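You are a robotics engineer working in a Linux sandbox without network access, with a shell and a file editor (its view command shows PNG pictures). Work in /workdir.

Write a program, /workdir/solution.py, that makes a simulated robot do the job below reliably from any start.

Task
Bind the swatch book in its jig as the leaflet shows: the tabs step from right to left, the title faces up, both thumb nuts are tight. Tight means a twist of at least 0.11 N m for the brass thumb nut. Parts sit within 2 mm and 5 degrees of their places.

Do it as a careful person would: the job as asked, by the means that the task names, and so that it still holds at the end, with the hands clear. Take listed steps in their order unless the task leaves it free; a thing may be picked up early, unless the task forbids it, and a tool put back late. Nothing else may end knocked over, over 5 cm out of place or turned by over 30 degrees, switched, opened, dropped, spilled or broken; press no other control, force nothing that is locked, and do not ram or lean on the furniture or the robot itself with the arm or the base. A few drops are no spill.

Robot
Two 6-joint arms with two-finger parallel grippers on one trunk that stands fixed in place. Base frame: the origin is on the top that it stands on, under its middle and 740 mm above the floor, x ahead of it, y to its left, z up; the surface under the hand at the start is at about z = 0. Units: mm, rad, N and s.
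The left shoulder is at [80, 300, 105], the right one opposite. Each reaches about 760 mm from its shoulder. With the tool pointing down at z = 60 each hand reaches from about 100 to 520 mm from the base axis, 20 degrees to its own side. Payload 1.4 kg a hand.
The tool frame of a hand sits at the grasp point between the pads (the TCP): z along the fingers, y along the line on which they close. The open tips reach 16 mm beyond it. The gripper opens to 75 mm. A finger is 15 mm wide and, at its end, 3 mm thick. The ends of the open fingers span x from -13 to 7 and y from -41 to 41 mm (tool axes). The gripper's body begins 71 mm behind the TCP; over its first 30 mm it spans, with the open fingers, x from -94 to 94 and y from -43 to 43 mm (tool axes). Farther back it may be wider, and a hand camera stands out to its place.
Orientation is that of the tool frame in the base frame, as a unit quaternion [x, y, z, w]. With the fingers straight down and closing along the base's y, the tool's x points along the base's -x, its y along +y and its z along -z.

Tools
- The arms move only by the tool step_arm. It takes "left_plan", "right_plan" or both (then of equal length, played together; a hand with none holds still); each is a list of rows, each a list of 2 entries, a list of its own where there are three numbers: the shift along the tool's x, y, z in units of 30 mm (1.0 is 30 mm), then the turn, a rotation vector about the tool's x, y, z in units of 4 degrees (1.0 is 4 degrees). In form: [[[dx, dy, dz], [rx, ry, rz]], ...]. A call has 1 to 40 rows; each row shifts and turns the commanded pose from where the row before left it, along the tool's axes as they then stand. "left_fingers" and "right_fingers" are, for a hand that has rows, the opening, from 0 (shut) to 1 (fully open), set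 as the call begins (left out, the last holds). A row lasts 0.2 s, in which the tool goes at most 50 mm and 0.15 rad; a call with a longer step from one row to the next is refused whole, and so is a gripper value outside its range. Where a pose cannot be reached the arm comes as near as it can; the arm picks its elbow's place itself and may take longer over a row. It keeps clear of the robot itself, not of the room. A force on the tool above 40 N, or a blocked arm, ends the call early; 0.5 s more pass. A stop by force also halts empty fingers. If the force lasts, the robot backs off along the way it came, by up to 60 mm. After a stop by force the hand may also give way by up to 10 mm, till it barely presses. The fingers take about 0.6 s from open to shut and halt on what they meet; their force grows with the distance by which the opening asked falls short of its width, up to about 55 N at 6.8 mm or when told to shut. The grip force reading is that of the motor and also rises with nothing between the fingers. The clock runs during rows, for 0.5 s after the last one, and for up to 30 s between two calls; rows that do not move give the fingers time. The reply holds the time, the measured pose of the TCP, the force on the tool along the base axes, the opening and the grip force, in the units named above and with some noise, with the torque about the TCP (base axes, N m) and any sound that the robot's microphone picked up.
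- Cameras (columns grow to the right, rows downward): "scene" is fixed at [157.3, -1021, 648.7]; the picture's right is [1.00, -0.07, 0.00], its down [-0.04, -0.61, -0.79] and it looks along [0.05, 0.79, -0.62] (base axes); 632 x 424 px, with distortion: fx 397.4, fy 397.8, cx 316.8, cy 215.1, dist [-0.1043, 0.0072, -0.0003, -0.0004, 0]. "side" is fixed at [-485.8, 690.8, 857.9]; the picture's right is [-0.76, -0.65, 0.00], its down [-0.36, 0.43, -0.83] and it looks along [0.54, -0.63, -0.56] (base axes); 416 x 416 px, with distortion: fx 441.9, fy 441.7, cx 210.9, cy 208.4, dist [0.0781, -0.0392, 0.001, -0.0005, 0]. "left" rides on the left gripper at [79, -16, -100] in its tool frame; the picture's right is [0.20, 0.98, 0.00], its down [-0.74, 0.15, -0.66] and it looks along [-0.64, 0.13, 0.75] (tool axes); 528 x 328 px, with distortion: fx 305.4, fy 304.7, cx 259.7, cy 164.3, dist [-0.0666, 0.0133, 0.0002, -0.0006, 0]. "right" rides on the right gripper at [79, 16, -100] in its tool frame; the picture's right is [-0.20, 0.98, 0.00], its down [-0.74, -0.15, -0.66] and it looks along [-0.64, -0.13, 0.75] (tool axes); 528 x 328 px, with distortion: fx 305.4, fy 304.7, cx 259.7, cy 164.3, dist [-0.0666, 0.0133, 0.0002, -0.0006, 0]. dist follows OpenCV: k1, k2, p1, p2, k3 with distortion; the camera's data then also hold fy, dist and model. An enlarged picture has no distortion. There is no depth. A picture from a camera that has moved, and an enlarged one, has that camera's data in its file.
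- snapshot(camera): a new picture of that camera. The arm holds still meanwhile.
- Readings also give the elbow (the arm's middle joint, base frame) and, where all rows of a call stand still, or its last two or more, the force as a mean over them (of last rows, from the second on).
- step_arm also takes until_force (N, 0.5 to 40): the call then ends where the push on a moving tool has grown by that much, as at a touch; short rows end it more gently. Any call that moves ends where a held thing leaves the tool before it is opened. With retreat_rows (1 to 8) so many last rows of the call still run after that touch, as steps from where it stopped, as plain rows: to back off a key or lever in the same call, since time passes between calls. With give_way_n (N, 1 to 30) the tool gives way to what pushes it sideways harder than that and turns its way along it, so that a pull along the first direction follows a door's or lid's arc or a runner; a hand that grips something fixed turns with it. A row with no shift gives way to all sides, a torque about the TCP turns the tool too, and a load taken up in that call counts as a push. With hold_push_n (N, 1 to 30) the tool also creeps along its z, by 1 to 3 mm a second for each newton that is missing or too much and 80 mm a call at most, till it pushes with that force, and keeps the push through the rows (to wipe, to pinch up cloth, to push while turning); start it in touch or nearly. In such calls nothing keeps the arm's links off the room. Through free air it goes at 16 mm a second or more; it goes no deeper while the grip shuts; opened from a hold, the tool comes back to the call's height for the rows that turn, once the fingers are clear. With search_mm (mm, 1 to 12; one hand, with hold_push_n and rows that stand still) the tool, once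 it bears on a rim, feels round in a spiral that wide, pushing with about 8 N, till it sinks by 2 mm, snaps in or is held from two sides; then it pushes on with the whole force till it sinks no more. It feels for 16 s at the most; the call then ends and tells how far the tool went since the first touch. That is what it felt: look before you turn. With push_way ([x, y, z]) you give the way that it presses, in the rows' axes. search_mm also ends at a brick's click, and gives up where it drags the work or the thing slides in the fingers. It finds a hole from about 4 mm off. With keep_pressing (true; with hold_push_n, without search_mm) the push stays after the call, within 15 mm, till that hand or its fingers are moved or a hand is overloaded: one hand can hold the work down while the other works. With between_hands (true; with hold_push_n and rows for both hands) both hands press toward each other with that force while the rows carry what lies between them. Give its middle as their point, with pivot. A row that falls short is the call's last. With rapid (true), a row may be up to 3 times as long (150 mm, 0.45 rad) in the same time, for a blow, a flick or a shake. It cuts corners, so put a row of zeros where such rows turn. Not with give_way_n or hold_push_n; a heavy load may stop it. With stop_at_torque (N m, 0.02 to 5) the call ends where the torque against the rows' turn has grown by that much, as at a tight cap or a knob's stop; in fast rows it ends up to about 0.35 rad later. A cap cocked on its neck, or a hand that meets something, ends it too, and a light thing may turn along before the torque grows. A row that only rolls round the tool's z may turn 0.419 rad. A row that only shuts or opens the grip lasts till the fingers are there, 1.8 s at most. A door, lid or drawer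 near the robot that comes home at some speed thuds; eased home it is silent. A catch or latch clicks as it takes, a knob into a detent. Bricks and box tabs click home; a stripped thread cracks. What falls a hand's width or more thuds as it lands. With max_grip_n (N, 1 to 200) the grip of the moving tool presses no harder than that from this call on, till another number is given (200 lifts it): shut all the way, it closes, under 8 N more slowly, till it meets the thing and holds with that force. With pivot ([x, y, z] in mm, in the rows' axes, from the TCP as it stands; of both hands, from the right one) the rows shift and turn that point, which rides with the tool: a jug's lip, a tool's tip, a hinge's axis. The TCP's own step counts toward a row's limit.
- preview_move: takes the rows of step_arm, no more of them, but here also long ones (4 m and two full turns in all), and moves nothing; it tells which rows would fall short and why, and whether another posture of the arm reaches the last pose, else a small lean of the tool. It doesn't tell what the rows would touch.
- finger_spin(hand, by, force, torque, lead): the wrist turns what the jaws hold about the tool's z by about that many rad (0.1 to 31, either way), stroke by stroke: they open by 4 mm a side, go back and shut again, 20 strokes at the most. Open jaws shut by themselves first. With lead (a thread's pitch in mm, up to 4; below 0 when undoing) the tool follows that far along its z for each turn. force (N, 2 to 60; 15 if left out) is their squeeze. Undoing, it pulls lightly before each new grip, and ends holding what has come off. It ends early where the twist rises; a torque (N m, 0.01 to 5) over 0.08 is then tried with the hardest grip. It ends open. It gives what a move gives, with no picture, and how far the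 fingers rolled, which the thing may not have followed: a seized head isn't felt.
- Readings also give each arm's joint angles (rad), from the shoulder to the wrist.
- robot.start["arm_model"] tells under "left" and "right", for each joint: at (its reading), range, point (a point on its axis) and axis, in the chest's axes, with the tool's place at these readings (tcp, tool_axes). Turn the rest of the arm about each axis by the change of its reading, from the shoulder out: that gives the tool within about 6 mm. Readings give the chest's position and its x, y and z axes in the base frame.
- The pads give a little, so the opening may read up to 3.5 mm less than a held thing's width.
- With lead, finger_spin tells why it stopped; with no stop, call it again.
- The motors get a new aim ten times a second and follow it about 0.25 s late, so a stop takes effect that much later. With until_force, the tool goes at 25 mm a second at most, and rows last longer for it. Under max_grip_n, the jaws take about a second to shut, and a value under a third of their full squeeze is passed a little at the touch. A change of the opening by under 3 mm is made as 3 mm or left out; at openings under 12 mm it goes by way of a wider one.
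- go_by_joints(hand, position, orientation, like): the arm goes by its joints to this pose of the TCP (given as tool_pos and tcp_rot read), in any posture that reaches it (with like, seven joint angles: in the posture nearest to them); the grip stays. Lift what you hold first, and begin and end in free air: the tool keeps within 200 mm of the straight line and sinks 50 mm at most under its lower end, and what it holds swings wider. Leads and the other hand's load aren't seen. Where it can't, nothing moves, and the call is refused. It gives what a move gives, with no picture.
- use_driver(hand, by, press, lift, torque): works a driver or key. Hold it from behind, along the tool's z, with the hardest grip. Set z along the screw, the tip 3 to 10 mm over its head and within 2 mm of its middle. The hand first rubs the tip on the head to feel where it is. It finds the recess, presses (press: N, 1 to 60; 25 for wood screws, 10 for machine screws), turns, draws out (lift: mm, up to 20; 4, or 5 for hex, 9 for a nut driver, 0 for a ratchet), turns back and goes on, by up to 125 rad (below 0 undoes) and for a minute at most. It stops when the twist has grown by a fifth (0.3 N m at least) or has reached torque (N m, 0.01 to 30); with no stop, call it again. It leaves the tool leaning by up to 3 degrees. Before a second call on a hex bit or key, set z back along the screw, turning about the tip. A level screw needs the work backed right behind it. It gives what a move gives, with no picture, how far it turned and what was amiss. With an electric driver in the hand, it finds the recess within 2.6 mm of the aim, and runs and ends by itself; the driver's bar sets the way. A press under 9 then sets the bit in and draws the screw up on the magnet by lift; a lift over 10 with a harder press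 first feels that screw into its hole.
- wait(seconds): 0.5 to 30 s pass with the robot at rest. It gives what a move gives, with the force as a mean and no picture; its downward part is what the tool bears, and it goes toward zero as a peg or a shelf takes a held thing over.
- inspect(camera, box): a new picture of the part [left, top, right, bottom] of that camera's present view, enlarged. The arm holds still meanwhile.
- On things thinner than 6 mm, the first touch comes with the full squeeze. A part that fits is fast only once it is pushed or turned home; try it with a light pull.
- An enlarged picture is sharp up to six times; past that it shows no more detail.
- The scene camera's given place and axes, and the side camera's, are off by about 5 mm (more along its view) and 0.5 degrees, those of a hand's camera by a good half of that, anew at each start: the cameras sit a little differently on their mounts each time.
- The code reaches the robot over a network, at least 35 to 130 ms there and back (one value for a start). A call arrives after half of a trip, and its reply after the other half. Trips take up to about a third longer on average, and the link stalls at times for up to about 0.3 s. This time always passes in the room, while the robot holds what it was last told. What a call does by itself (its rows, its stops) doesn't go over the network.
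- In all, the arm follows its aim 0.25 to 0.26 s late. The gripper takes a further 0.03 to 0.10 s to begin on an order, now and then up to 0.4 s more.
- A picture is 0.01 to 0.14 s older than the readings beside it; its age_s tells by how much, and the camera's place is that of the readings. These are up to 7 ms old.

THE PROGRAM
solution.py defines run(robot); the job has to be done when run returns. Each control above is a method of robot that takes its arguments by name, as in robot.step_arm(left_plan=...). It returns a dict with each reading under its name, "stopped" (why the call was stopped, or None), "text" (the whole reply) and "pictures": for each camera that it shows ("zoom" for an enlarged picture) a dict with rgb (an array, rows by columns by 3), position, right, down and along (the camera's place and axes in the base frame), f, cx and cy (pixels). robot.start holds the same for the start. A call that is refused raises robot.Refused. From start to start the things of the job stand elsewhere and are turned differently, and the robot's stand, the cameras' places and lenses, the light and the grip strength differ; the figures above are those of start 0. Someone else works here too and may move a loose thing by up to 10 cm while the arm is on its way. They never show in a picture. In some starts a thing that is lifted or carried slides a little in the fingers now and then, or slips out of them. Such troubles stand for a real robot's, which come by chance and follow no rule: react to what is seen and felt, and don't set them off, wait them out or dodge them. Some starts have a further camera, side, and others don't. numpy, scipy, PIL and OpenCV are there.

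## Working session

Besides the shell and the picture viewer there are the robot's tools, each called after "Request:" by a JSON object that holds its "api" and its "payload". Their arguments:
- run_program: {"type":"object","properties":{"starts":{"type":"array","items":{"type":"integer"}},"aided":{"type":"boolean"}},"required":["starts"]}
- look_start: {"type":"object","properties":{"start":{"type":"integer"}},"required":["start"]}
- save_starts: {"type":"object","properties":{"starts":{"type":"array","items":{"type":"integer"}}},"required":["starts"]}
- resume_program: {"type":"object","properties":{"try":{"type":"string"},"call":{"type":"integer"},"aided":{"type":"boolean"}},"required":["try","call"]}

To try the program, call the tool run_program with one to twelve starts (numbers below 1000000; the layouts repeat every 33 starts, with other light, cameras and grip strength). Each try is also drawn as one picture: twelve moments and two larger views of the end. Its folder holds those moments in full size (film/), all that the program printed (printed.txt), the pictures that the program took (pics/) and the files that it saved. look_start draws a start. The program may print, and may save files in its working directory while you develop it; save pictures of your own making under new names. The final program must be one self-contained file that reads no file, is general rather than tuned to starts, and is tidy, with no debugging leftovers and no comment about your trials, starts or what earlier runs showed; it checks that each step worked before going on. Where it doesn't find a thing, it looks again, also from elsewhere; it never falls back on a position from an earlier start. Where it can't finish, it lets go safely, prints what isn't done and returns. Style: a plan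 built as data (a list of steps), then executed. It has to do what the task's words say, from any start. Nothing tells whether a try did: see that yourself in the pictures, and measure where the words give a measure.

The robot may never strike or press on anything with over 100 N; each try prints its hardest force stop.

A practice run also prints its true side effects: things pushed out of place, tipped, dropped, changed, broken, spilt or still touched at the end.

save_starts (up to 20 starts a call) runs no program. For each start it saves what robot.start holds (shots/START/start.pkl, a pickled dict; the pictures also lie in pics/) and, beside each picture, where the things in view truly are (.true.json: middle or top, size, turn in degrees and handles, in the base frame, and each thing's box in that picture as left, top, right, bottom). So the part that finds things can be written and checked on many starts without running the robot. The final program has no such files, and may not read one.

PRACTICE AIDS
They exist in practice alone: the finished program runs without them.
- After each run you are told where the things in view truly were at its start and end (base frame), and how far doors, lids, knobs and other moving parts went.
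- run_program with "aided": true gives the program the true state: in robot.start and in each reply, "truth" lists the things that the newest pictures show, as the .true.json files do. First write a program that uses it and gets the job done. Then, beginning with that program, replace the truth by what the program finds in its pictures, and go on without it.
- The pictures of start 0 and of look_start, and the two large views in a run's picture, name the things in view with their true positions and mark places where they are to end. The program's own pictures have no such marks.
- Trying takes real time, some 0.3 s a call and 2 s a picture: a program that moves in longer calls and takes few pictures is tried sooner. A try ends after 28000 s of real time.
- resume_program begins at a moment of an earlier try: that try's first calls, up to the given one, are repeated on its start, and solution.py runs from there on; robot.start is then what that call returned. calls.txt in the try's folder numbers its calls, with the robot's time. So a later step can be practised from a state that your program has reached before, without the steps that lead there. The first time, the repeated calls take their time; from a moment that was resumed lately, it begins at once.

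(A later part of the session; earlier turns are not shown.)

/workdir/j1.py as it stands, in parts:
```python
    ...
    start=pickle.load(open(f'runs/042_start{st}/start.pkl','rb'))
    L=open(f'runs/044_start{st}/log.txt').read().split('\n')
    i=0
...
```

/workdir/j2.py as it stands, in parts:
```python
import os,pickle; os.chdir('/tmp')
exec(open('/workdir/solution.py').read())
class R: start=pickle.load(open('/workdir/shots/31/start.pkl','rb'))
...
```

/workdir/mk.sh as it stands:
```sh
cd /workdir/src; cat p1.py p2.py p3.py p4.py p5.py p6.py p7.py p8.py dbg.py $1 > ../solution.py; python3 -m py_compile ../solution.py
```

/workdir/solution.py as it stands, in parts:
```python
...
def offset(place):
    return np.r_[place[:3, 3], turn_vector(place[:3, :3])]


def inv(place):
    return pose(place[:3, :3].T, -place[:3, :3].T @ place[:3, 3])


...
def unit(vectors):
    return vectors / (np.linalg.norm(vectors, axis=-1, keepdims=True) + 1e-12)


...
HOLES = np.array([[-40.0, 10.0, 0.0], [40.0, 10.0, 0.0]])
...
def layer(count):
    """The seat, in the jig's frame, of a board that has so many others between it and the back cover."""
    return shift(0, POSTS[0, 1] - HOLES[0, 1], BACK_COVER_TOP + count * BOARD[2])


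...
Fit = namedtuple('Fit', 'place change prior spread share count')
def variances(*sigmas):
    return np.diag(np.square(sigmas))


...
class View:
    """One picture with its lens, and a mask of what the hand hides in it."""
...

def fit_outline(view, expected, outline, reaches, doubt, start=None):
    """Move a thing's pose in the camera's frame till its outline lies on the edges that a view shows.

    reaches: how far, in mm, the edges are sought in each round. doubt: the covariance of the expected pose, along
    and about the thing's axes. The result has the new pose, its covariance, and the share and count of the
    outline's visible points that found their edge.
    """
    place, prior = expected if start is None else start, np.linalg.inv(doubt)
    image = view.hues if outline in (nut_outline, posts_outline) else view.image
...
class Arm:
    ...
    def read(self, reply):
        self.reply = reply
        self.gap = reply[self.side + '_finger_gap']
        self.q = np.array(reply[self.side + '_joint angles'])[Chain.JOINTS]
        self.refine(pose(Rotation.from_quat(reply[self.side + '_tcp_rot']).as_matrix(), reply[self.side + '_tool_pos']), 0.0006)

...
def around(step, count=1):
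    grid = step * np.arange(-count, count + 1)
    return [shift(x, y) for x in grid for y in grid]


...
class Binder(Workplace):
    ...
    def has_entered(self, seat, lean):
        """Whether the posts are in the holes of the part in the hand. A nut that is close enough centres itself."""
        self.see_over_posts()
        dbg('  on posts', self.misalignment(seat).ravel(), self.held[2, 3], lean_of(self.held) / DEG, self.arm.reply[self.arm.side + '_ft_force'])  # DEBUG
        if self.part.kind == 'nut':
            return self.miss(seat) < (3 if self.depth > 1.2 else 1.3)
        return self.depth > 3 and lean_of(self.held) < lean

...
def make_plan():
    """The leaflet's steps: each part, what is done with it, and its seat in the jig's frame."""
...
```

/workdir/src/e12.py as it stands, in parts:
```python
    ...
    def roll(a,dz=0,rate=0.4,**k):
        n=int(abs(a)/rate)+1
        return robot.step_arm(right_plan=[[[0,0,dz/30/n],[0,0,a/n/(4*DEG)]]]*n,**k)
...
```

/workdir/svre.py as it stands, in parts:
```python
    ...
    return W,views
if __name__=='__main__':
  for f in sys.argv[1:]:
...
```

View /workdir/v/m.png

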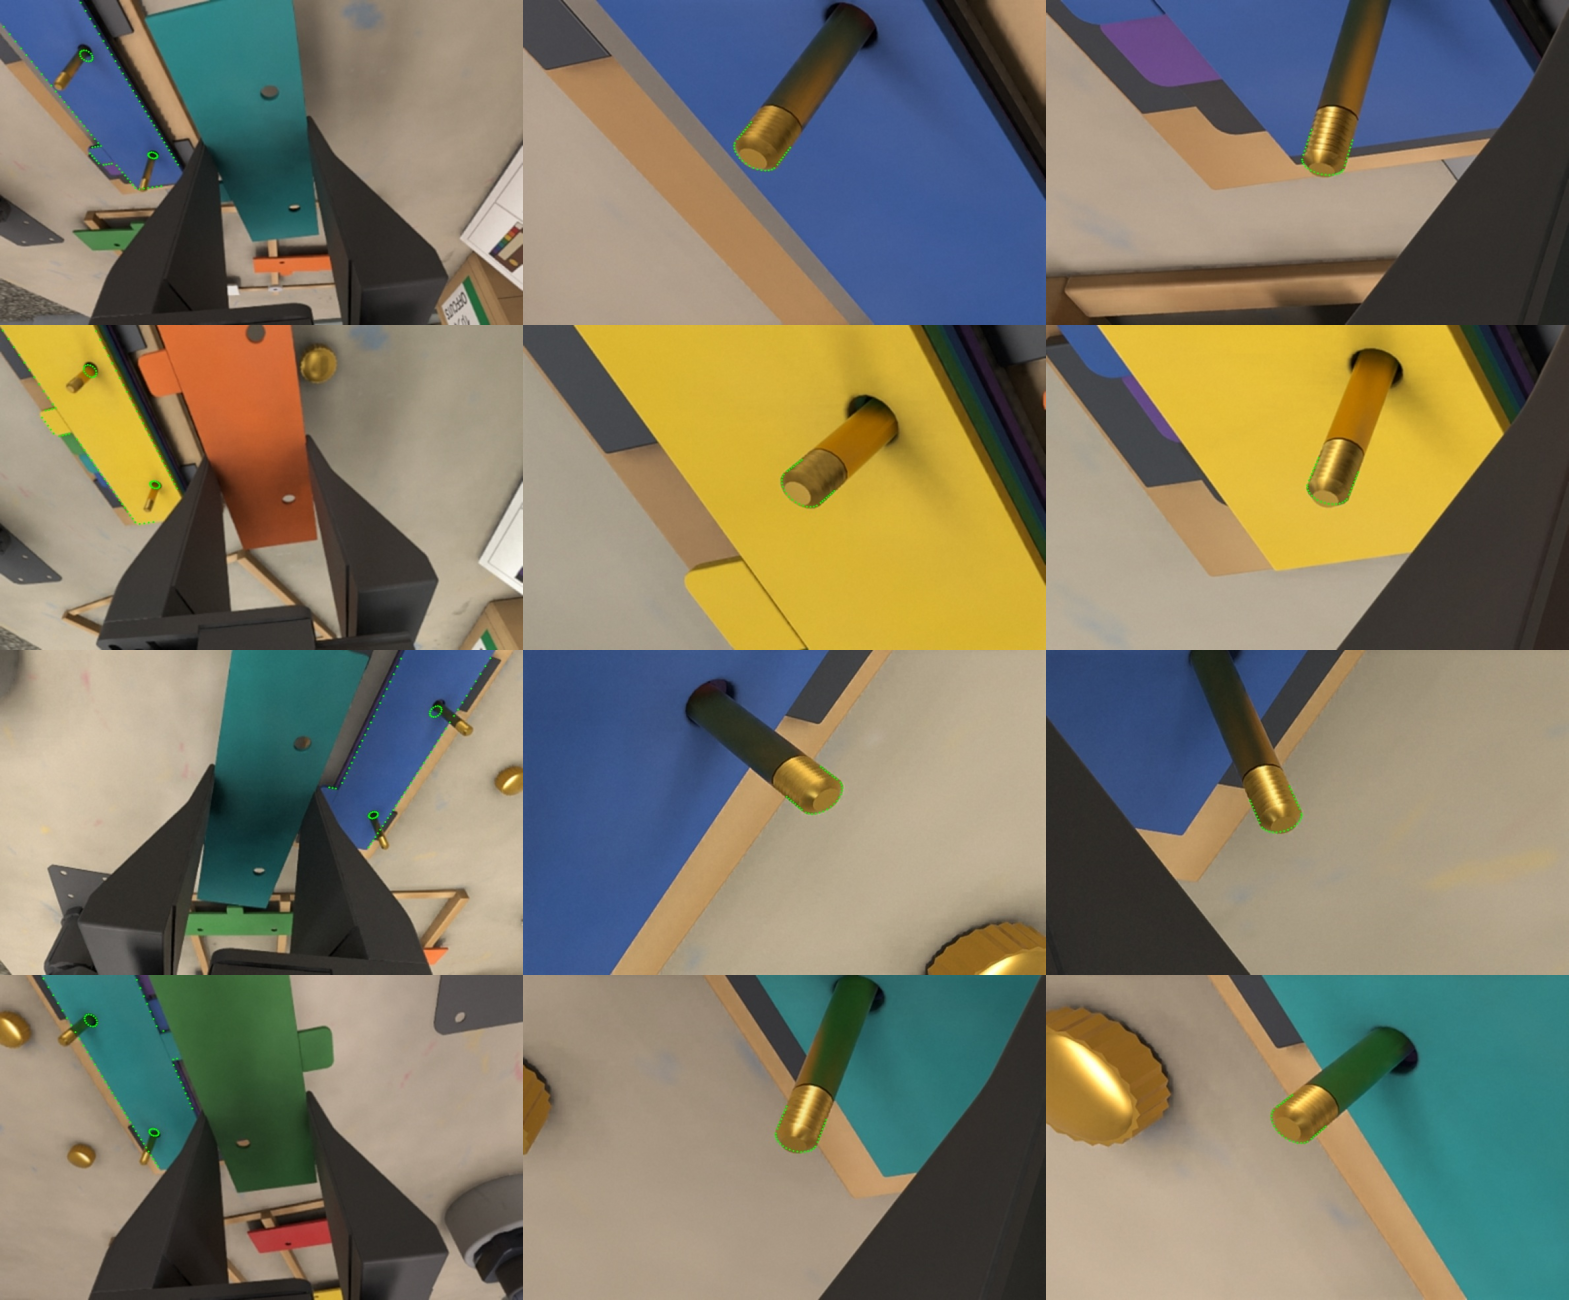

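```bash
cd /workdir && cat > k1.py <<'E'
import os,pickle,glob,re,sys; os.chdir('/tmp')
exec(open('/workdir/solution.py').read())
def load(d,n):
    k=pickle.load(open('%s/k%03d.pkl'%(d,n),'rb')); im=cv2.imdecode(k['png'],-1)
    v=View.__new__(View); v.image=im[...,:3].astype(np.float32); v.hidden=im[...,3].copy(); v.size=np.array(im.shape[1::-1]); v.focal,v.centre,v.lens=k['focal'],k['centre'],k['lens']
    v.hues=40*np.log((v.image+25)/(np.roll(v.image,1,2)+25))
    return v,k['expected'],Fit(*k['fit'])
plan=make_plan(); names=[s.part.name for s in plan]
def variant(k,mode):
    seat=layer(k); base=plan[k].part.outline
    def edges(eye):
        e=eye-seat[:3,3]; p=base(e); low=p[:,2]<1; tops=p[low]+(0,0,3,0,0,0)
        p={'b':p,'t':np.vstack([p[~low],tops]),'tb':np.vstack([p,tops])}[mode]
        for h in HOLES:
            r=p[:,:2]-h[:2]
            p=p[(np.linalg.norm(r,axis=1)>4)|(r@unit(e[:2]-h[:2])>-1)]
        return p+np.r_[seat[:3,3],0,0,0]
    return edges
def cases(run):
    for d in sorted(glob.glob('/workdir/runs/%s_*'%run)):
        seq=[]
        for l in open(d+'/log.txt'):
            if ' route ' in l: name=[n for n in names if n in l][0]; seq=[]
            if 'track top' in l: seq=[int(l.split()[0])]
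            if 'track posts' in l: seq.append(int(l.split()[0]))
            if 'on posts' in l and 0<names.index(name)<10 and len(seq)>=3:
                yield d,names.index(name)-1,seq,float(l.split(']')[1].split()[0])
if __name__=='__main__':
  for i,(d,k,seq,z) in enumerate(cases('042')):
    if i%2!=int(sys.argv[1]): continue
    v0,e0,f0=load(d,seq[0]); zs=[load(d,n)[0] for n in seq[1:3]]; out=''
    for mode in ('b','t','tb'):
        o=variant(k,mode); place=f0.place; doubt=variances(3,3,3,.004,.004,.01)
        f=max((fit_outline(v0,place,o,(1.5,1,.8),doubt,place@s) for s in around(1.5)),key=merit); out+=' | %s c%5.1f %.2f'%(mode,f.change[2],f.share)
        place=f.place
        for v in zs:
            f=max((fit_outline(v,place,o,(1.5,1,.8),doubt,place@s) for s in around(1.5)),key=merit)
            out+=' %.2f/%d'%(f.share,f.count)
            if f.share>.6: place,doubt=f.place,f.spread+variances(.2,.2,.2,.001,.001,.001)
        out+=' z%5.1f'%offset(inv(f0.place)@place)[2]
    print(d[-2:],names[k][:6],seq[0],'%5.1f'%(z-51.5) if z>48 else '  ok ',out,flush=True)
E
sh mk.sh e0.py; (python3 k1.py 0 > /tmp/k0.txt & python3 k1.py 1 > /tmp/k1.txt; wait); sort -k2,2 -k1,1n /tmp/k0.txt /tmp/k1.txt | awk '{k=$1 $2; if (c[k]++<1) print}'
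```

```text
67 black  15   ok   | b c -0.1 0.94 0.62/5 0.88/22 z  1.0 | t c -0.2 0.93 0.62/5 0.88/22 z  1.0 | tb c -0.2 0.95 0.62/5 0.88/22 z  1.0
68 black  17   ok   | b c -0.0 0.89 0.96/23 0.89/8 z  0.3 | t c -0.2 0.89 0.96/23 0.78/7 z  0.3 | tb c -0.1 0.91 0.96/23 0.89/8 z  0.3
69 black  18   ok   | b c  0.0 0.91 0.80/8 0.96/22 z  1.2 | t c -0.8 0.92 0.80/8 0.96/22 z  1.1 | tb c -0.4 0.90 0.80/8 0.91/21 z  1.1
70 black  15   ok   | b c -5.7 0.80 1.00/37 0.96/25 z -0.3 | t c -0.1 0.93 1.00/37 0.96/26 z  0.2 | tb c -0.3 0.80 1.00/50 0.97/32 z -0.2
71 black  15   ok   | b c -0.0 0.92 0.88/7 0.80/20 z  0.7 | t c -0.7 0.88 0.88/7 0.84/21 z  0.4 | tb c -0.3 0.92 0.88/7 0.84/21 z  0.5
72 black  12   ok   | b c  0.0 0.89 0.64/7 0.92/22 z  0.7 | t c -0.5 0.88 0.64/7 0.92/23 z  0.8 | tb c -0.2 0.92 0.55/6 0.92/23 z  1.6
73 black  16  -1.5  | b c -4.5 0.86 0.95/21 0.93/37 z -2.8 | t c -0.5 0.92 0.96/22 0.92/36 z  1.2 | tb c -0.3 0.70 0.93/27 0.94/51 z  0.0
74 black  17   ok   | b c  0.3 0.85 0.73/8 0.87/20 z  0.5 | t c -0.4 0.85 0.64/7 0.83/19 z  0.4 | tb c  0.1 0.85 0.64/7 0.87/20 z  0.5
75 black  14   ok   | b c  0.4 0.79 0.64/7 0.94/16 z  0.2 | t c  0.1 0.79 0.73/8 1.00/17 z  0.0 | tb c  0.3 0.82 0.73/8 0.94/16 z  0.1
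86 black  14   ok   | b c -0.2 0.94 0.67/6 0.92/22 z  0.6 | t c -0.6 0.95 0.67/6 0.96/23 z  0.6 | tb c -0.5 0.96 0.67/6 0.96/23 z  0.7
93 black  15   ok   | b c -0.1 0.91 0.75/6 0.88/21 z  2.2 | t c -0.8 0.91 0.62/5 0.88/21 z  1.9 | tb c -0.4 0.93 0.62/5 0.88/21 z  2.1
97 black  18   ok   | b c -0.5 0.88 0.95/21 0.95/35 z  1.1 | t c  2.8 0.95 0.90/19 0.97/37 z  4.3 | tb c  0.2 0.73 0.71/20 0.94/49 z  3.5
67 blue b 37   ok   | b c  0.6 0.82 0.96/22 0.92/12 z  5.2 | t c  4.6 0.95 0.96/22 0.92/12 z  5.2 | tb c  4.6 0.76 0.96/22 0.92/12 z  5.2
68 blue b 40   ok   | b c  0.3 0.86 1.00/23 0.91/10 z  4.5 | t c  3.9 0.95 1.00/23 0.80/12 z  7.0 | tb c  4.1 0.84 1.00/24 0.80/12 z  7.3
69 blue b 41   2.5  | b c  0.5 0.89 0.88/21 0.92/12 z  6.5 | t c  5.6 0.97 0.96/23 0.92/12 z  6.6 | tb c  5.6 0.84 0.96/23 0.92/12 z  6.7
70 blue b 32   ok   | b c -0.3 0.84 0.92/34 0.89/24 z  0.5 | t c  3.8 0.99 1.00/36 1.00/27 z  4.2 | tb c  3.8 0.77 1.00/49 0.97/29 z  3.9
71 blue b 36   ok   | b c  0.1 0.92 0.72/13 0.96/22 z  2.0 | t c  3.2 0.89 0.93/13 0.96/23 z  2.7 | tb c  0.3 0.73 0.83/15 0.96/23 z  2.0
72 blue b 32   3.2  | b c -0.1 0.82 0.97/31 0.82/18 z  5.3 | t c  4.1 0.95 0.94/32 1.00/24 z  4.2 | tb c  4.2 0.84 0.98/40 1.00/26 z  4.5
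73 blue b 42   ok   | b c  0.4 0.80 1.00/19 0.95/20 z  5.5 | t c  4.7 0.96 1.00/19 0.95/20 z  5.5 | tb c  4.8 0.80 1.00/19 0.95/20 z  5.6
74 blue b 36   3.3  | b c -0.3 0.79 0.88/29 0.92/24 z -0.2 | t c  4.7 0.92 1.00/28 0.96/25 z  4.3 | tb c  4.6 0.72 1.00/34 0.97/28 z  4.8
75 blue b 104  -0.3  | b c  0.2 0.91 1.00/20 0.92/12 z  0.3 | t c  0.4 0.88 1.00/20 0.92/12 z  0.5 | tb c  0.2 0.87 1.00/20 0.92/12 z  0.3
86 blue b 33   ok   | b c -3.5 0.94 0.96/22 1.00/13 z -2.1 | t c -2.3 0.99 0.96/22 1.00/13 z -1.4 | tb c -2.9 0.90 0.96/22 1.00/13 z -1.8
93 blue b 101   0.7  | b c  0.4 0.82 0.88/21 1.00/13 z  6.0 | t c  4.8 0.92 0.92/22 1.00/13 z  6.1 | tb c  5.0 0.72 0.92/22 0.92/12 z  6.2
97 blue b 44   ok   | b c -0.0 0.93 0.96/26 0.89/41 z -0.8 | t c  1.7 0.97 0.96/27 1.00/44 z  1.9 | tb c  0.5 0.81 0.97/33 0.98/61 z  2.0
67 green  58   ok   | b c -0.3 0.87 0.95/21 1.00/23 z  4.1 | t c  4.0 0.95 0.95/21 1.00/24 z  4.4 | tb c  3.9 0.82 1.00/22 1.00/24 z  4.4
68 green  62   ok   | b c -0.1 0.89 0.96/22 1.00/21 z  1.0 | t c  0.4 0.95 1.00/23 0.95/20 z  1.1 | tb c  0.1 0.90 0.96/22 0.95/20 z  1.1
69 green  86   ok   | b c -0.1 0.86 1.00/20 1.00/23 z  3.3 | t c  3.3 0.96 1.00/20 1.00/23 z  3.4 | tb c  3.4 0.84 1.00/20 1.00/23 z  3.4
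70 green  54   ok   | b c  0.2 0.82 1.00/22 1.00/27 z -1.3 | t c -1.4 0.93 1.00/22 1.00/26 z -0.9 | tb c -1.5 0.86 1.00/22 0.97/30 z -1.2
71 green  57   ok   | b c  0.3 0.90 0.95/19 0.96/22 z  2.3 | t c  2.6 0.94 0.95/19 0.96/22 z  2.6 | tb c  2.7 0.81 0.95/19 0.96/22 z  2.6
72 green  96   ok   | b c  0.1 0.94 0.93/14 0.92/24 z  0.5 | t c  0.3 0.96 1.00/13 0.96/25 z  0.9 | tb c  0.2 0.94 0.93/14 0.93/25 z  0.6
73 green  62   ok   | b c -0.6 0.92 0.92/34 0.95/39 z -0.9 | t c  2.0 1.00 1.00/38 1.00/41 z  2.2 | tb c  1.7 0.77 1.00/47 1.00/58 z  1.9
74 green  61   ok   | b c -2.9 0.80 0.96/22 1.00/23 z  0.3 | t c  0.1 0.86 1.00/23 1.00/23 z  0.6 | tb c  0.1 0.83 1.00/23 1.00/23 z  0.6
75 green  151   ok   | b c  1.1 0.85 0.95/18 0.87/20 z  3.2 | t c  3.4 0.93 0.95/18 0.96/22 z  3.7 | tb c  3.6 0.84 0.95/18 0.91/21 z  3.8
86 green  76   ok   | b c -2.3 0.90 1.00/22 1.00/23 z -1.9 | t c -3.3 0.99 1.00/22 1.00/23 z -2.0 | tb c -3.5 0.99 1.00/22 1.00/23 z -2.0
93 green  162   ok   | b c -4.0 0.84 0.95/19 1.00/25 z -0.2 | t c  0.1 1.00 1.00/20 1.00/26 z  0.4 | tb c  0.0 0.83 1.00/20 1.00/29 z  0.0
97 green  72   ok   | b c  0.1 0.96 0.89/32 0.98/41 z -0.6 | t c  2.0 0.98 1.00/37 1.00/40 z  2.0 | tb c  0.8 0.84 1.00/45 0.97/57 z  2.0
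67 orange 104   ok   | b c  0.2 0.78 1.00/22 0.96/25 z  0.2 | t c -0.3 0.93 1.00/24 1.00/26 z -0.5 | tb c -0.2 0.78 1.00/24 1.00/26 z -0.4
68 orange 83   ok   | b c -1.4 0.87 1.00/22 1.00/22 z  1.4 | t c  1.9 0.99 1.00/22 1.00/22 z  1.9 | tb c  2.0 0.85 1.00/22 1.00/22 z  1.9
69 orange 106   ok   | b c  0.1 0.94 1.00/26 0.90/19 z  1.3 | t c  1.1 0.94 1.00/26 0.86/19 z  1.5 | tb c  0.3 0.89 1.00/28 0.95/21 z  1.2
70 orange 77   ok   | b c  0.0 0.99 0.97/39 1.00/33 z -0.1 | t c -0.4 0.98 1.00/40 1.00/34 z -0.4 | tb c -0.1 0.97 1.00/56 1.00/39 z -0.4
71 orange 86   ok   | b c  0.3 0.89 0.95/21 1.00/26 z  0.3 | t c -1.5 0.95 1.00/22 1.00/26 z -0.7 | tb c -1.7 0.90 1.00/22 1.00/29 z -0.8
72 orange 115   ok   | b c  0.0 0.95 0.98/43 1.00/33 z -0.2 | t c -0.2 0.99 0.98/42 1.00/33 z -0.0 | tb c -0.2 0.92 0.98/59 0.97/37 z -0.2
73 orange 95   ok   | b c  0.2 0.93 0.95/21 1.00/26 z -0.9 | t c -1.8 0.95 0.95/21 0.96/27 z -1.6 | tb c -1.8 0.83 0.95/21 0.97/30 z -1.5
74 orange 127   ok   | b c  0.4 0.87 1.00/21 0.91/21 z  1.5 | t c  2.6 0.93 1.00/21 0.91/21 z  2.0 | tb c  2.6 0.77 1.00/21 0.96/22 z  2.0
75 orange 174   ok   | b c -4.7 0.85 1.00/25 0.96/24 z -0.9 | t c -0.7 0.93 1.00/25 0.96/24 z -0.2 | tb c -0.7 0.90 1.00/25 0.96/24 z -0.2
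86 orange 102   ok   | b c -0.1 0.90 1.00/23 1.00/24 z  0.3 | t c  1.0 0.90 1.00/23 1.00/24 z  0.7 | tb c -0.3 0.80 1.00/23 1.00/24 z  0.2
93 orange 226   1.1  | b c  0.6 0.81 1.00/22 0.96/22 z  5.2 | t c  4.6 0.93 1.00/22 0.96/22 z  5.2 | tb c  4.6 0.80 1.00/22 0.91/21 z  5.2
97 orange 94   ok   | b c -0.1 0.94 0.91/31 0.97/31 z  1.0 | t c  1.8 0.99 0.91/31 0.94/30 z  0.9 | tb c  1.1 0.76 0.93/38 0.95/41 z  0.9
67 purple 27   ok   | b c  0.1 0.95 0.92/22 0.91/10 z -0.6 | t c -1.6 0.95 0.92/22 0.91/10 z -1.1 | tb c -0.7 0.83 0.92/22 0.91/10 z -0.7
68 purple 31   ok   | b c -0.1 0.95 1.00/24 0.92/11 z -0.2 | t c -0.9 0.99 1.00/24 0.92/11 z -0.4 | tb c -0.5 0.94 0.96/23 0.92/11 z -0.3
69 purple 32   ok   | b c  0.2 0.96 0.96/24 0.90/9 z -0.2 | t c -1.2 0.96 0.96/24 0.90/9 z -0.6 | tb c -0.3 0.93 0.96/24 0.90/9 z -0.3
70 purple 23   ok   | b c -0.3 0.88 1.00/36 1.00/25 z  3.6 | t c  3.5 0.97 1.00/36 1.00/25 z  4.0 | tb c  3.5 0.81 1.00/48 0.97/30 z  3.9
71 purple 25   ok   | b c -0.2 0.86 0.89/32 0.92/23 z  0.0 | t c  3.2 0.99 1.00/33 1.00/26 z  3.4 | tb c  3.2 0.78 0.98/42 1.00/32 z  3.3
72 purple 21   ok   | b c -0.3 0.86 0.97/31 0.92/22 z  3.8 | t c  3.9 0.97 1.00/33 0.96/23 z  4.1 | tb c  4.0 0.78 0.98/41 0.90/26 z  4.1
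73 purple 32   ok   | b c  0.2 0.82 0.93/28 0.88/22 z  0.7 | t c  4.3 0.98 1.00/30 1.00/25 z  4.5 | tb c  4.5 0.74 1.00/36 1.00/31 z  4.4
74 purple 27   ok   | b c -0.7 0.84 1.00/30 1.00/25 z  3.7 | t c  3.9 0.98 1.00/30 1.00/26 z  4.1 | tb c  3.7 0.77 1.00/36 1.00/31 z  3.9
75 purple 26   ok   | b c  0.1 0.95 1.00/14 0.96/23 z  0.1 | t c -0.8 0.96 1.00/14 0.96/23 z -0.2 | tb c -0.4 0.91 1.00/14 0.96/23 z  0.0
86 purple 24   ok   | b c -3.1 0.95 0.90/28 0.92/11 z -2.3 | t c -1.7 0.95 0.94/29 0.92/11 z -0.9 | tb c -1.0 0.93 0.90/28 0.92/11 z -0.4
93 purple 28   ok   | b c  0.3 0.92 0.96/23 0.90/9 z  0.0 | t c -1.1 0.97 0.96/23 0.90/9 z -0.4 | tb c -0.4 0.92 0.96/23 0.90/9 z -0.1
97 purple 29   ok   | b c -0.1 0.95 1.00/30 1.00/39 z  1.5 | t c  1.7 0.98 0.97/30 1.00/39 z  1.7 | tb c  0.4 0.76 0.97/37 1.00/52 z  1.4
67 red bo 113   ok   | b c -0.1 0.96 1.00/22 1.00/28 z -0.7 | t c -0.4 1.00 1.00/22 1.00/29 z -0.1 | tb c -0.2 0.97 1.00/22 1.00/35 z -0.5
68 red bo 96   ok   | b c  0.2 0.96 1.00/22 0.95/21 z  0.8 | t c  0.2 0.97 1.00/22 0.95/21 z  0.8 | tb c  0.1 0.97 1.00/22 0.95/21 z  0.8
69 red bo 117   ok   | b c  0.1 0.96 0.95/21 1.00/22 z  0.9 | t c  0.2 0.97 0.95/21 1.00/22 z  0.9 | tb c  0.1 0.97 0.95/21 1.00/22 z  0.9
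70 red bo 85   ok   | b c -0.2 1.00 0.97/30 0.97/32 z -0.1 | t c  0.0 1.00 1.00/32 1.00/34 z  0.1 | tb c -0.1 1.00 1.00/44 1.00/39 z -0.1
71 red bo 97   ok   | b c  0.0 0.97 0.95/21 0.96/23 z  0.1 | t c -0.3 0.96 0.95/21 0.96/24 z  0.3 | tb c -0.1 0.97 0.95/21 0.96/24 z  0.5
72 red bo 125   ok   | b c  0.1 0.86 1.00/34 1.00/34 z  0.5 | t c  0.1 0.92 1.00/33 0.97/34 z  0.2 | tb c  0.1 0.89 1.00/46 0.93/37 z  0.3
73 red bo 105   ok   | b c  0.0 0.95 0.96/22 0.92/23 z  0.7 | t c -0.4 0.89 0.91/21 0.92/23 z  0.4 | tb c -0.3 0.92 0.91/21 0.93/26 z  0.6
74 red bo 138   ok   | b c  0.0 0.97 1.00/21 0.95/21 z  0.7 | t c -0.2 0.97 1.00/21 0.95/21 z  0.7 | tb c -0.1 0.98 1.00/21 0.95/21 z  0.7
75 red bo 182   ok   | b c -0.1 0.97 1.00/41 1.00/28 z  0.1 | t c -0.3 1.00 0.98/40 0.97/28 z -0.1 | tb c -0.2 0.98 1.00/56 0.97/34 z  0.0
86 red bo 115   ok   | b c  0.1 0.92 1.00/22 1.00/24 z  0.9 | t c -0.3 0.93 1.00/22 1.00/24 z  0.6 | tb c -0.1 0.89 1.00/22 1.00/24 z  0.7
93 red bo 245   ok   | b c -0.1 0.92 1.00/22 1.00/30 z -1.5 | t c -2.6 0.96 1.00/22 1.00/30 z -1.6 | tb c -3.0 0.85 1.00/22 1.00/37 z -1.7
97 red bo 103   ok   | b c  0.1 0.83 1.00/39 1.00/34 z  4.0 | t c  2.9 0.96 1.00/39 1.00/33 z  2.9 | tb c  3.0 0.75 0.94/48 0.96/43 z  3.5
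67 teal b 47   ok   | b c  0.2 0.85 0.89/17 1.00/23 z  1.4 | t c -0.1 1.00 0.94/16 1.00/24 z  0.4 | tb c -0.0 0.88 0.94/16 1.00/24 z  0.4
68 teal b 50   ok   | b c  0.1 0.87 1.00/16 0.91/21 z  3.9 | t c  4.0 0.97 0.94/15 1.00/23 z  4.5 | tb c  4.0 0.80 0.94/15 1.00/23 z  4.4
69 teal b 75   ok   | b c  1.3 0.85 1.00/17 1.00/23 z  0.8 | t c -0.3 1.00 1.00/17 1.00/23 z  0.6 | tb c -0.2 0.84 1.00/17 1.00/23 z  0.6
70 teal b 41   ok   | b c -0.2 0.91 1.00/28 0.98/45 z  2.2 | t c  2.0 0.98 1.00/28 1.00/45 z  2.1 | tb c  1.6 0.76 1.00/33 0.98/61 z  2.0
71 teal b 45   ok   | b c -0.1 0.80 0.94/15 1.00/23 z  0.1 | t c -1.1 0.99 0.94/15 0.96/23 z -0.4 | tb c -1.0 0.83 0.94/15 1.00/23 z -0.0
72 teal b 61   1.5  | b c -0.3 0.82 0.95/18 0.92/22 z  4.2 | t c  3.8 0.96 0.94/17 0.92/22 z  4.5 | tb c  3.8 0.83 0.94/17 0.92/22 z  4.4
73 teal b 51   ok   | b c -0.4 0.87 0.97/35 0.95/42 z -1.0 | t c  2.0 0.96 0.97/35 0.98/43 z  1.9 | tb c  1.8 0.73 1.00/44 0.95/58 z  1.6
74 teal b 49   ok   | b c -0.0 0.90 1.00/24 1.00/45 z  3.2 | t c  2.2 0.98 1.00/27 1.00/45 z  1.9 | tb c  2.1 0.75 1.00/29 0.97/60 z  2.7
75 teal b 133   2.0  | b c -0.3 0.91 0.88/21 1.00/23 z  3.0 | t c  3.5 1.00 0.90/19 1.00/23 z  4.0 | tb c  3.5 0.83 0.90/19 1.00/22 z  4.0
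86 teal b 55   ok   | b c -0.0 0.92 0.96/22 0.94/16 z  0.9 | t c  1.2 0.96 0.95/21 1.00/17 z  1.1 | tb c  0.6 0.88 1.00/23 0.94/16 z  0.9
93 teal b 150   ok   | b c -0.2 0.79 0.95/20 1.00/27 z -0.3 | t c -0.9 0.97 0.95/18 1.00/28 z -0.5 | tb c -0.8 0.80 0.86/19 1.00/32 z -0.6
97 teal b 62   ok   | b c -0.0 0.89 0.97/32 0.91/39 z  1.7 | t c  1.9 0.88 0.94/31 1.00/43 z  1.5 | tb c  0.8 0.88 0.95/37 0.95/57 z  1.3
67 white  123   ok   | b c -0.1 0.94 1.00/23 1.00/26 z  2.3 | t c  3.3 0.97 1.00/24 1.00/27 z  2.6 | tb c -0.2 0.73 1.00/25 1.00/27 z  2.3
68 white  105   ok   | b c  0.1 0.89 1.00/23 1.00/23 z  2.6 | t c  3.4 0.93 1.00/24 1.00/23 z  2.9 | tb c  0.1 0.71 1.00/25 1.00/23 z  2.8
69 white  127   ok   | b c -0.2 0.83 0.94/29 0.76/19 z -0.0 | t c  4.5 0.97 0.97/28 0.96/23 z  4.6 | tb c  4.2 0.86 0.97/35 0.96/24 z  4.3
70 white  94   ok   | b c  0.2 0.97 0.97/30 0.91/20 z  0.9 | t c  1.1 0.93 1.00/31 0.95/21 z  2.1 | tb c  0.5 0.87 1.00/31 0.95/21 z  1.9
71 white  109   ok   | b c  0.2 0.93 1.00/21 0.95/21 z  1.2 | t c  3.3 0.92 1.00/21 1.00/24 z  1.8 | tb c -0.0 0.73 1.00/21 1.00/24 z  1.7
72 white  133   ok   | b c  0.1 0.89 1.00/30 0.92/23 z  1.2 | t c  1.2 0.90 1.00/31 0.92/24 z  2.4 | tb c  0.5 0.81 0.94/32 0.92/24 z  0.5
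73 white  117   ok   | b c -0.3 0.92 1.00/40 1.00/34 z  1.1 | t c  1.9 1.00 1.00/41 1.00/34 z  1.2 | tb c  1.6 0.76 1.00/52 1.00/46 z  1.1
74 white  147  -2.3  | b c  0.2 1.00 1.00/30 0.96/24 z  0.7 | t c  1.1 0.93 1.00/31 0.96/24 z  1.3 | tb c  0.6 0.93 1.00/32 0.96/24 z  1.1
75 white  192   ok   | b c  0.2 0.93 1.00/25 1.00/25 z  0.5 | t c  0.9 0.96 1.00/25 1.00/25 z  1.1 | tb c  0.8 0.93 0.96/25 1.00/26 z  0.8
86 white  124   ok   | b c  0.2 0.99 1.00/28 1.00/26 z  1.5 | t c  0.9 0.99 1.00/28 1.00/26 z  1.7 | tb c  0.6 0.96 1.00/28 1.00/26 z  1.6
93 white  255   ok   | b c  0.1 1.00 0.96/24 0.96/22 z  0.9 | t c  3.9 0.89 1.00/26 0.96/22 z  1.4 | tb c  0.1 0.76 0.96/27 0.96/22 z  1.3
97 white  114   ok   | b c -0.1 0.94 1.00/36 0.97/32 z  0.9 | t c  1.9 1.00 1.00/37 0.97/32 z  1.0 | tb c  1.3 0.83 1.00/46 0.98/44 z  0.8
67 yellow 70   2.0  | b c  0.5 0.80 1.00/22 1.00/24 z  2.7 | t c  3.7 0.96 1.00/22 1.00/26 z  3.3 | tb c  3.7 0.76 1.00/22 1.00/28 z  3.0
68 yellow 74   ok   | b c -1.4 0.85 0.96/22 1.00/21 z  1.1 | t c  1.7 0.96 0.96/22 1.00/21 z  1.3 | tb c  1.6 0.77 0.96/22 1.00/21 z  1.4
69 yellow 98   ok   | b c -0.4 0.83 0.95/20 1.00/22 z  2.1 | t c  2.8 0.96 1.00/21 1.00/22 z  2.5 | tb c  2.8 0.78 1.00/21 1.00/22 z  2.5
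70 yellow 64  -1.4  | b c  0.0 0.87 0.93/41 0.73/24 z  0.1 | t c  3.4 0.95 1.00/43 1.00/31 z  3.2 | tb c  3.2 0.82 0.97/58 1.00/35 z  2.8
71 yellow 66  -1.7  | b c  0.0 0.94 0.97/39 1.00/32 z -0.4 | t c -0.2 1.00 1.00/40 1.00/32 z -0.3 | tb c -0.1 0.95 1.00/57 1.00/36 z -0.5
72 yellow 106   ok   | b c  0.0 0.87 1.00/41 1.00/29 z  0.3 | t c  0.1 1.00 1.00/40 1.00/30 z  0.1 | tb c  0.0 0.90 1.00/57 1.00/33 z -0.1
73 yellow 71   3.8  | b c -0.3 0.82 0.95/38 0.74/23 z -1.3 | t c  3.9 0.96 1.00/40 1.00/30 z  3.8 | tb c  3.9 0.75 1.00/54 1.00/33 z  3.7
74 yellow 101  -0.7  | b c  0.1 0.86 1.00/43 0.85/28 z -0.2 | t c  3.0 0.98 1.00/42 1.00/31 z  2.8 | tb c  3.0 0.75 0.98/56 1.00/36 z  2.4
75 yellow 163   ok   | b c -0.6 0.88 1.00/23 0.91/20 z  1.9 | t c  2.6 0.94 1.00/23 0.91/20 z  2.1 | tb c  2.4 0.75 1.00/23 0.91/20 z  2.1
86 yellow 93   ok   | b c -0.2 0.89 0.95/20 1.00/22 z  2.4 | t c  3.0 0.95 1.00/21 1.00/22 z  2.9 | tb c  2.9 0.76 1.00/21 1.00/22 z  2.9
93 yellow 175   2.5  | b c  0.4 0.83 0.95/21 1.00/24 z  5.3 | t c  5.1 0.94 0.95/21 1.00/25 z  5.2 | tb c  5.0 0.70 0.95/21 0.93/25 z  5.0
97 yellow 82   ok   | b c  0.0 0.96 1.00/35 1.00/32 z  0.8 | t c  1.9 0.97 1.00/35 1.00/31 z  0.8 | tb c  1.1 0.75 0.98/41 1.00/43 z  0.7
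```

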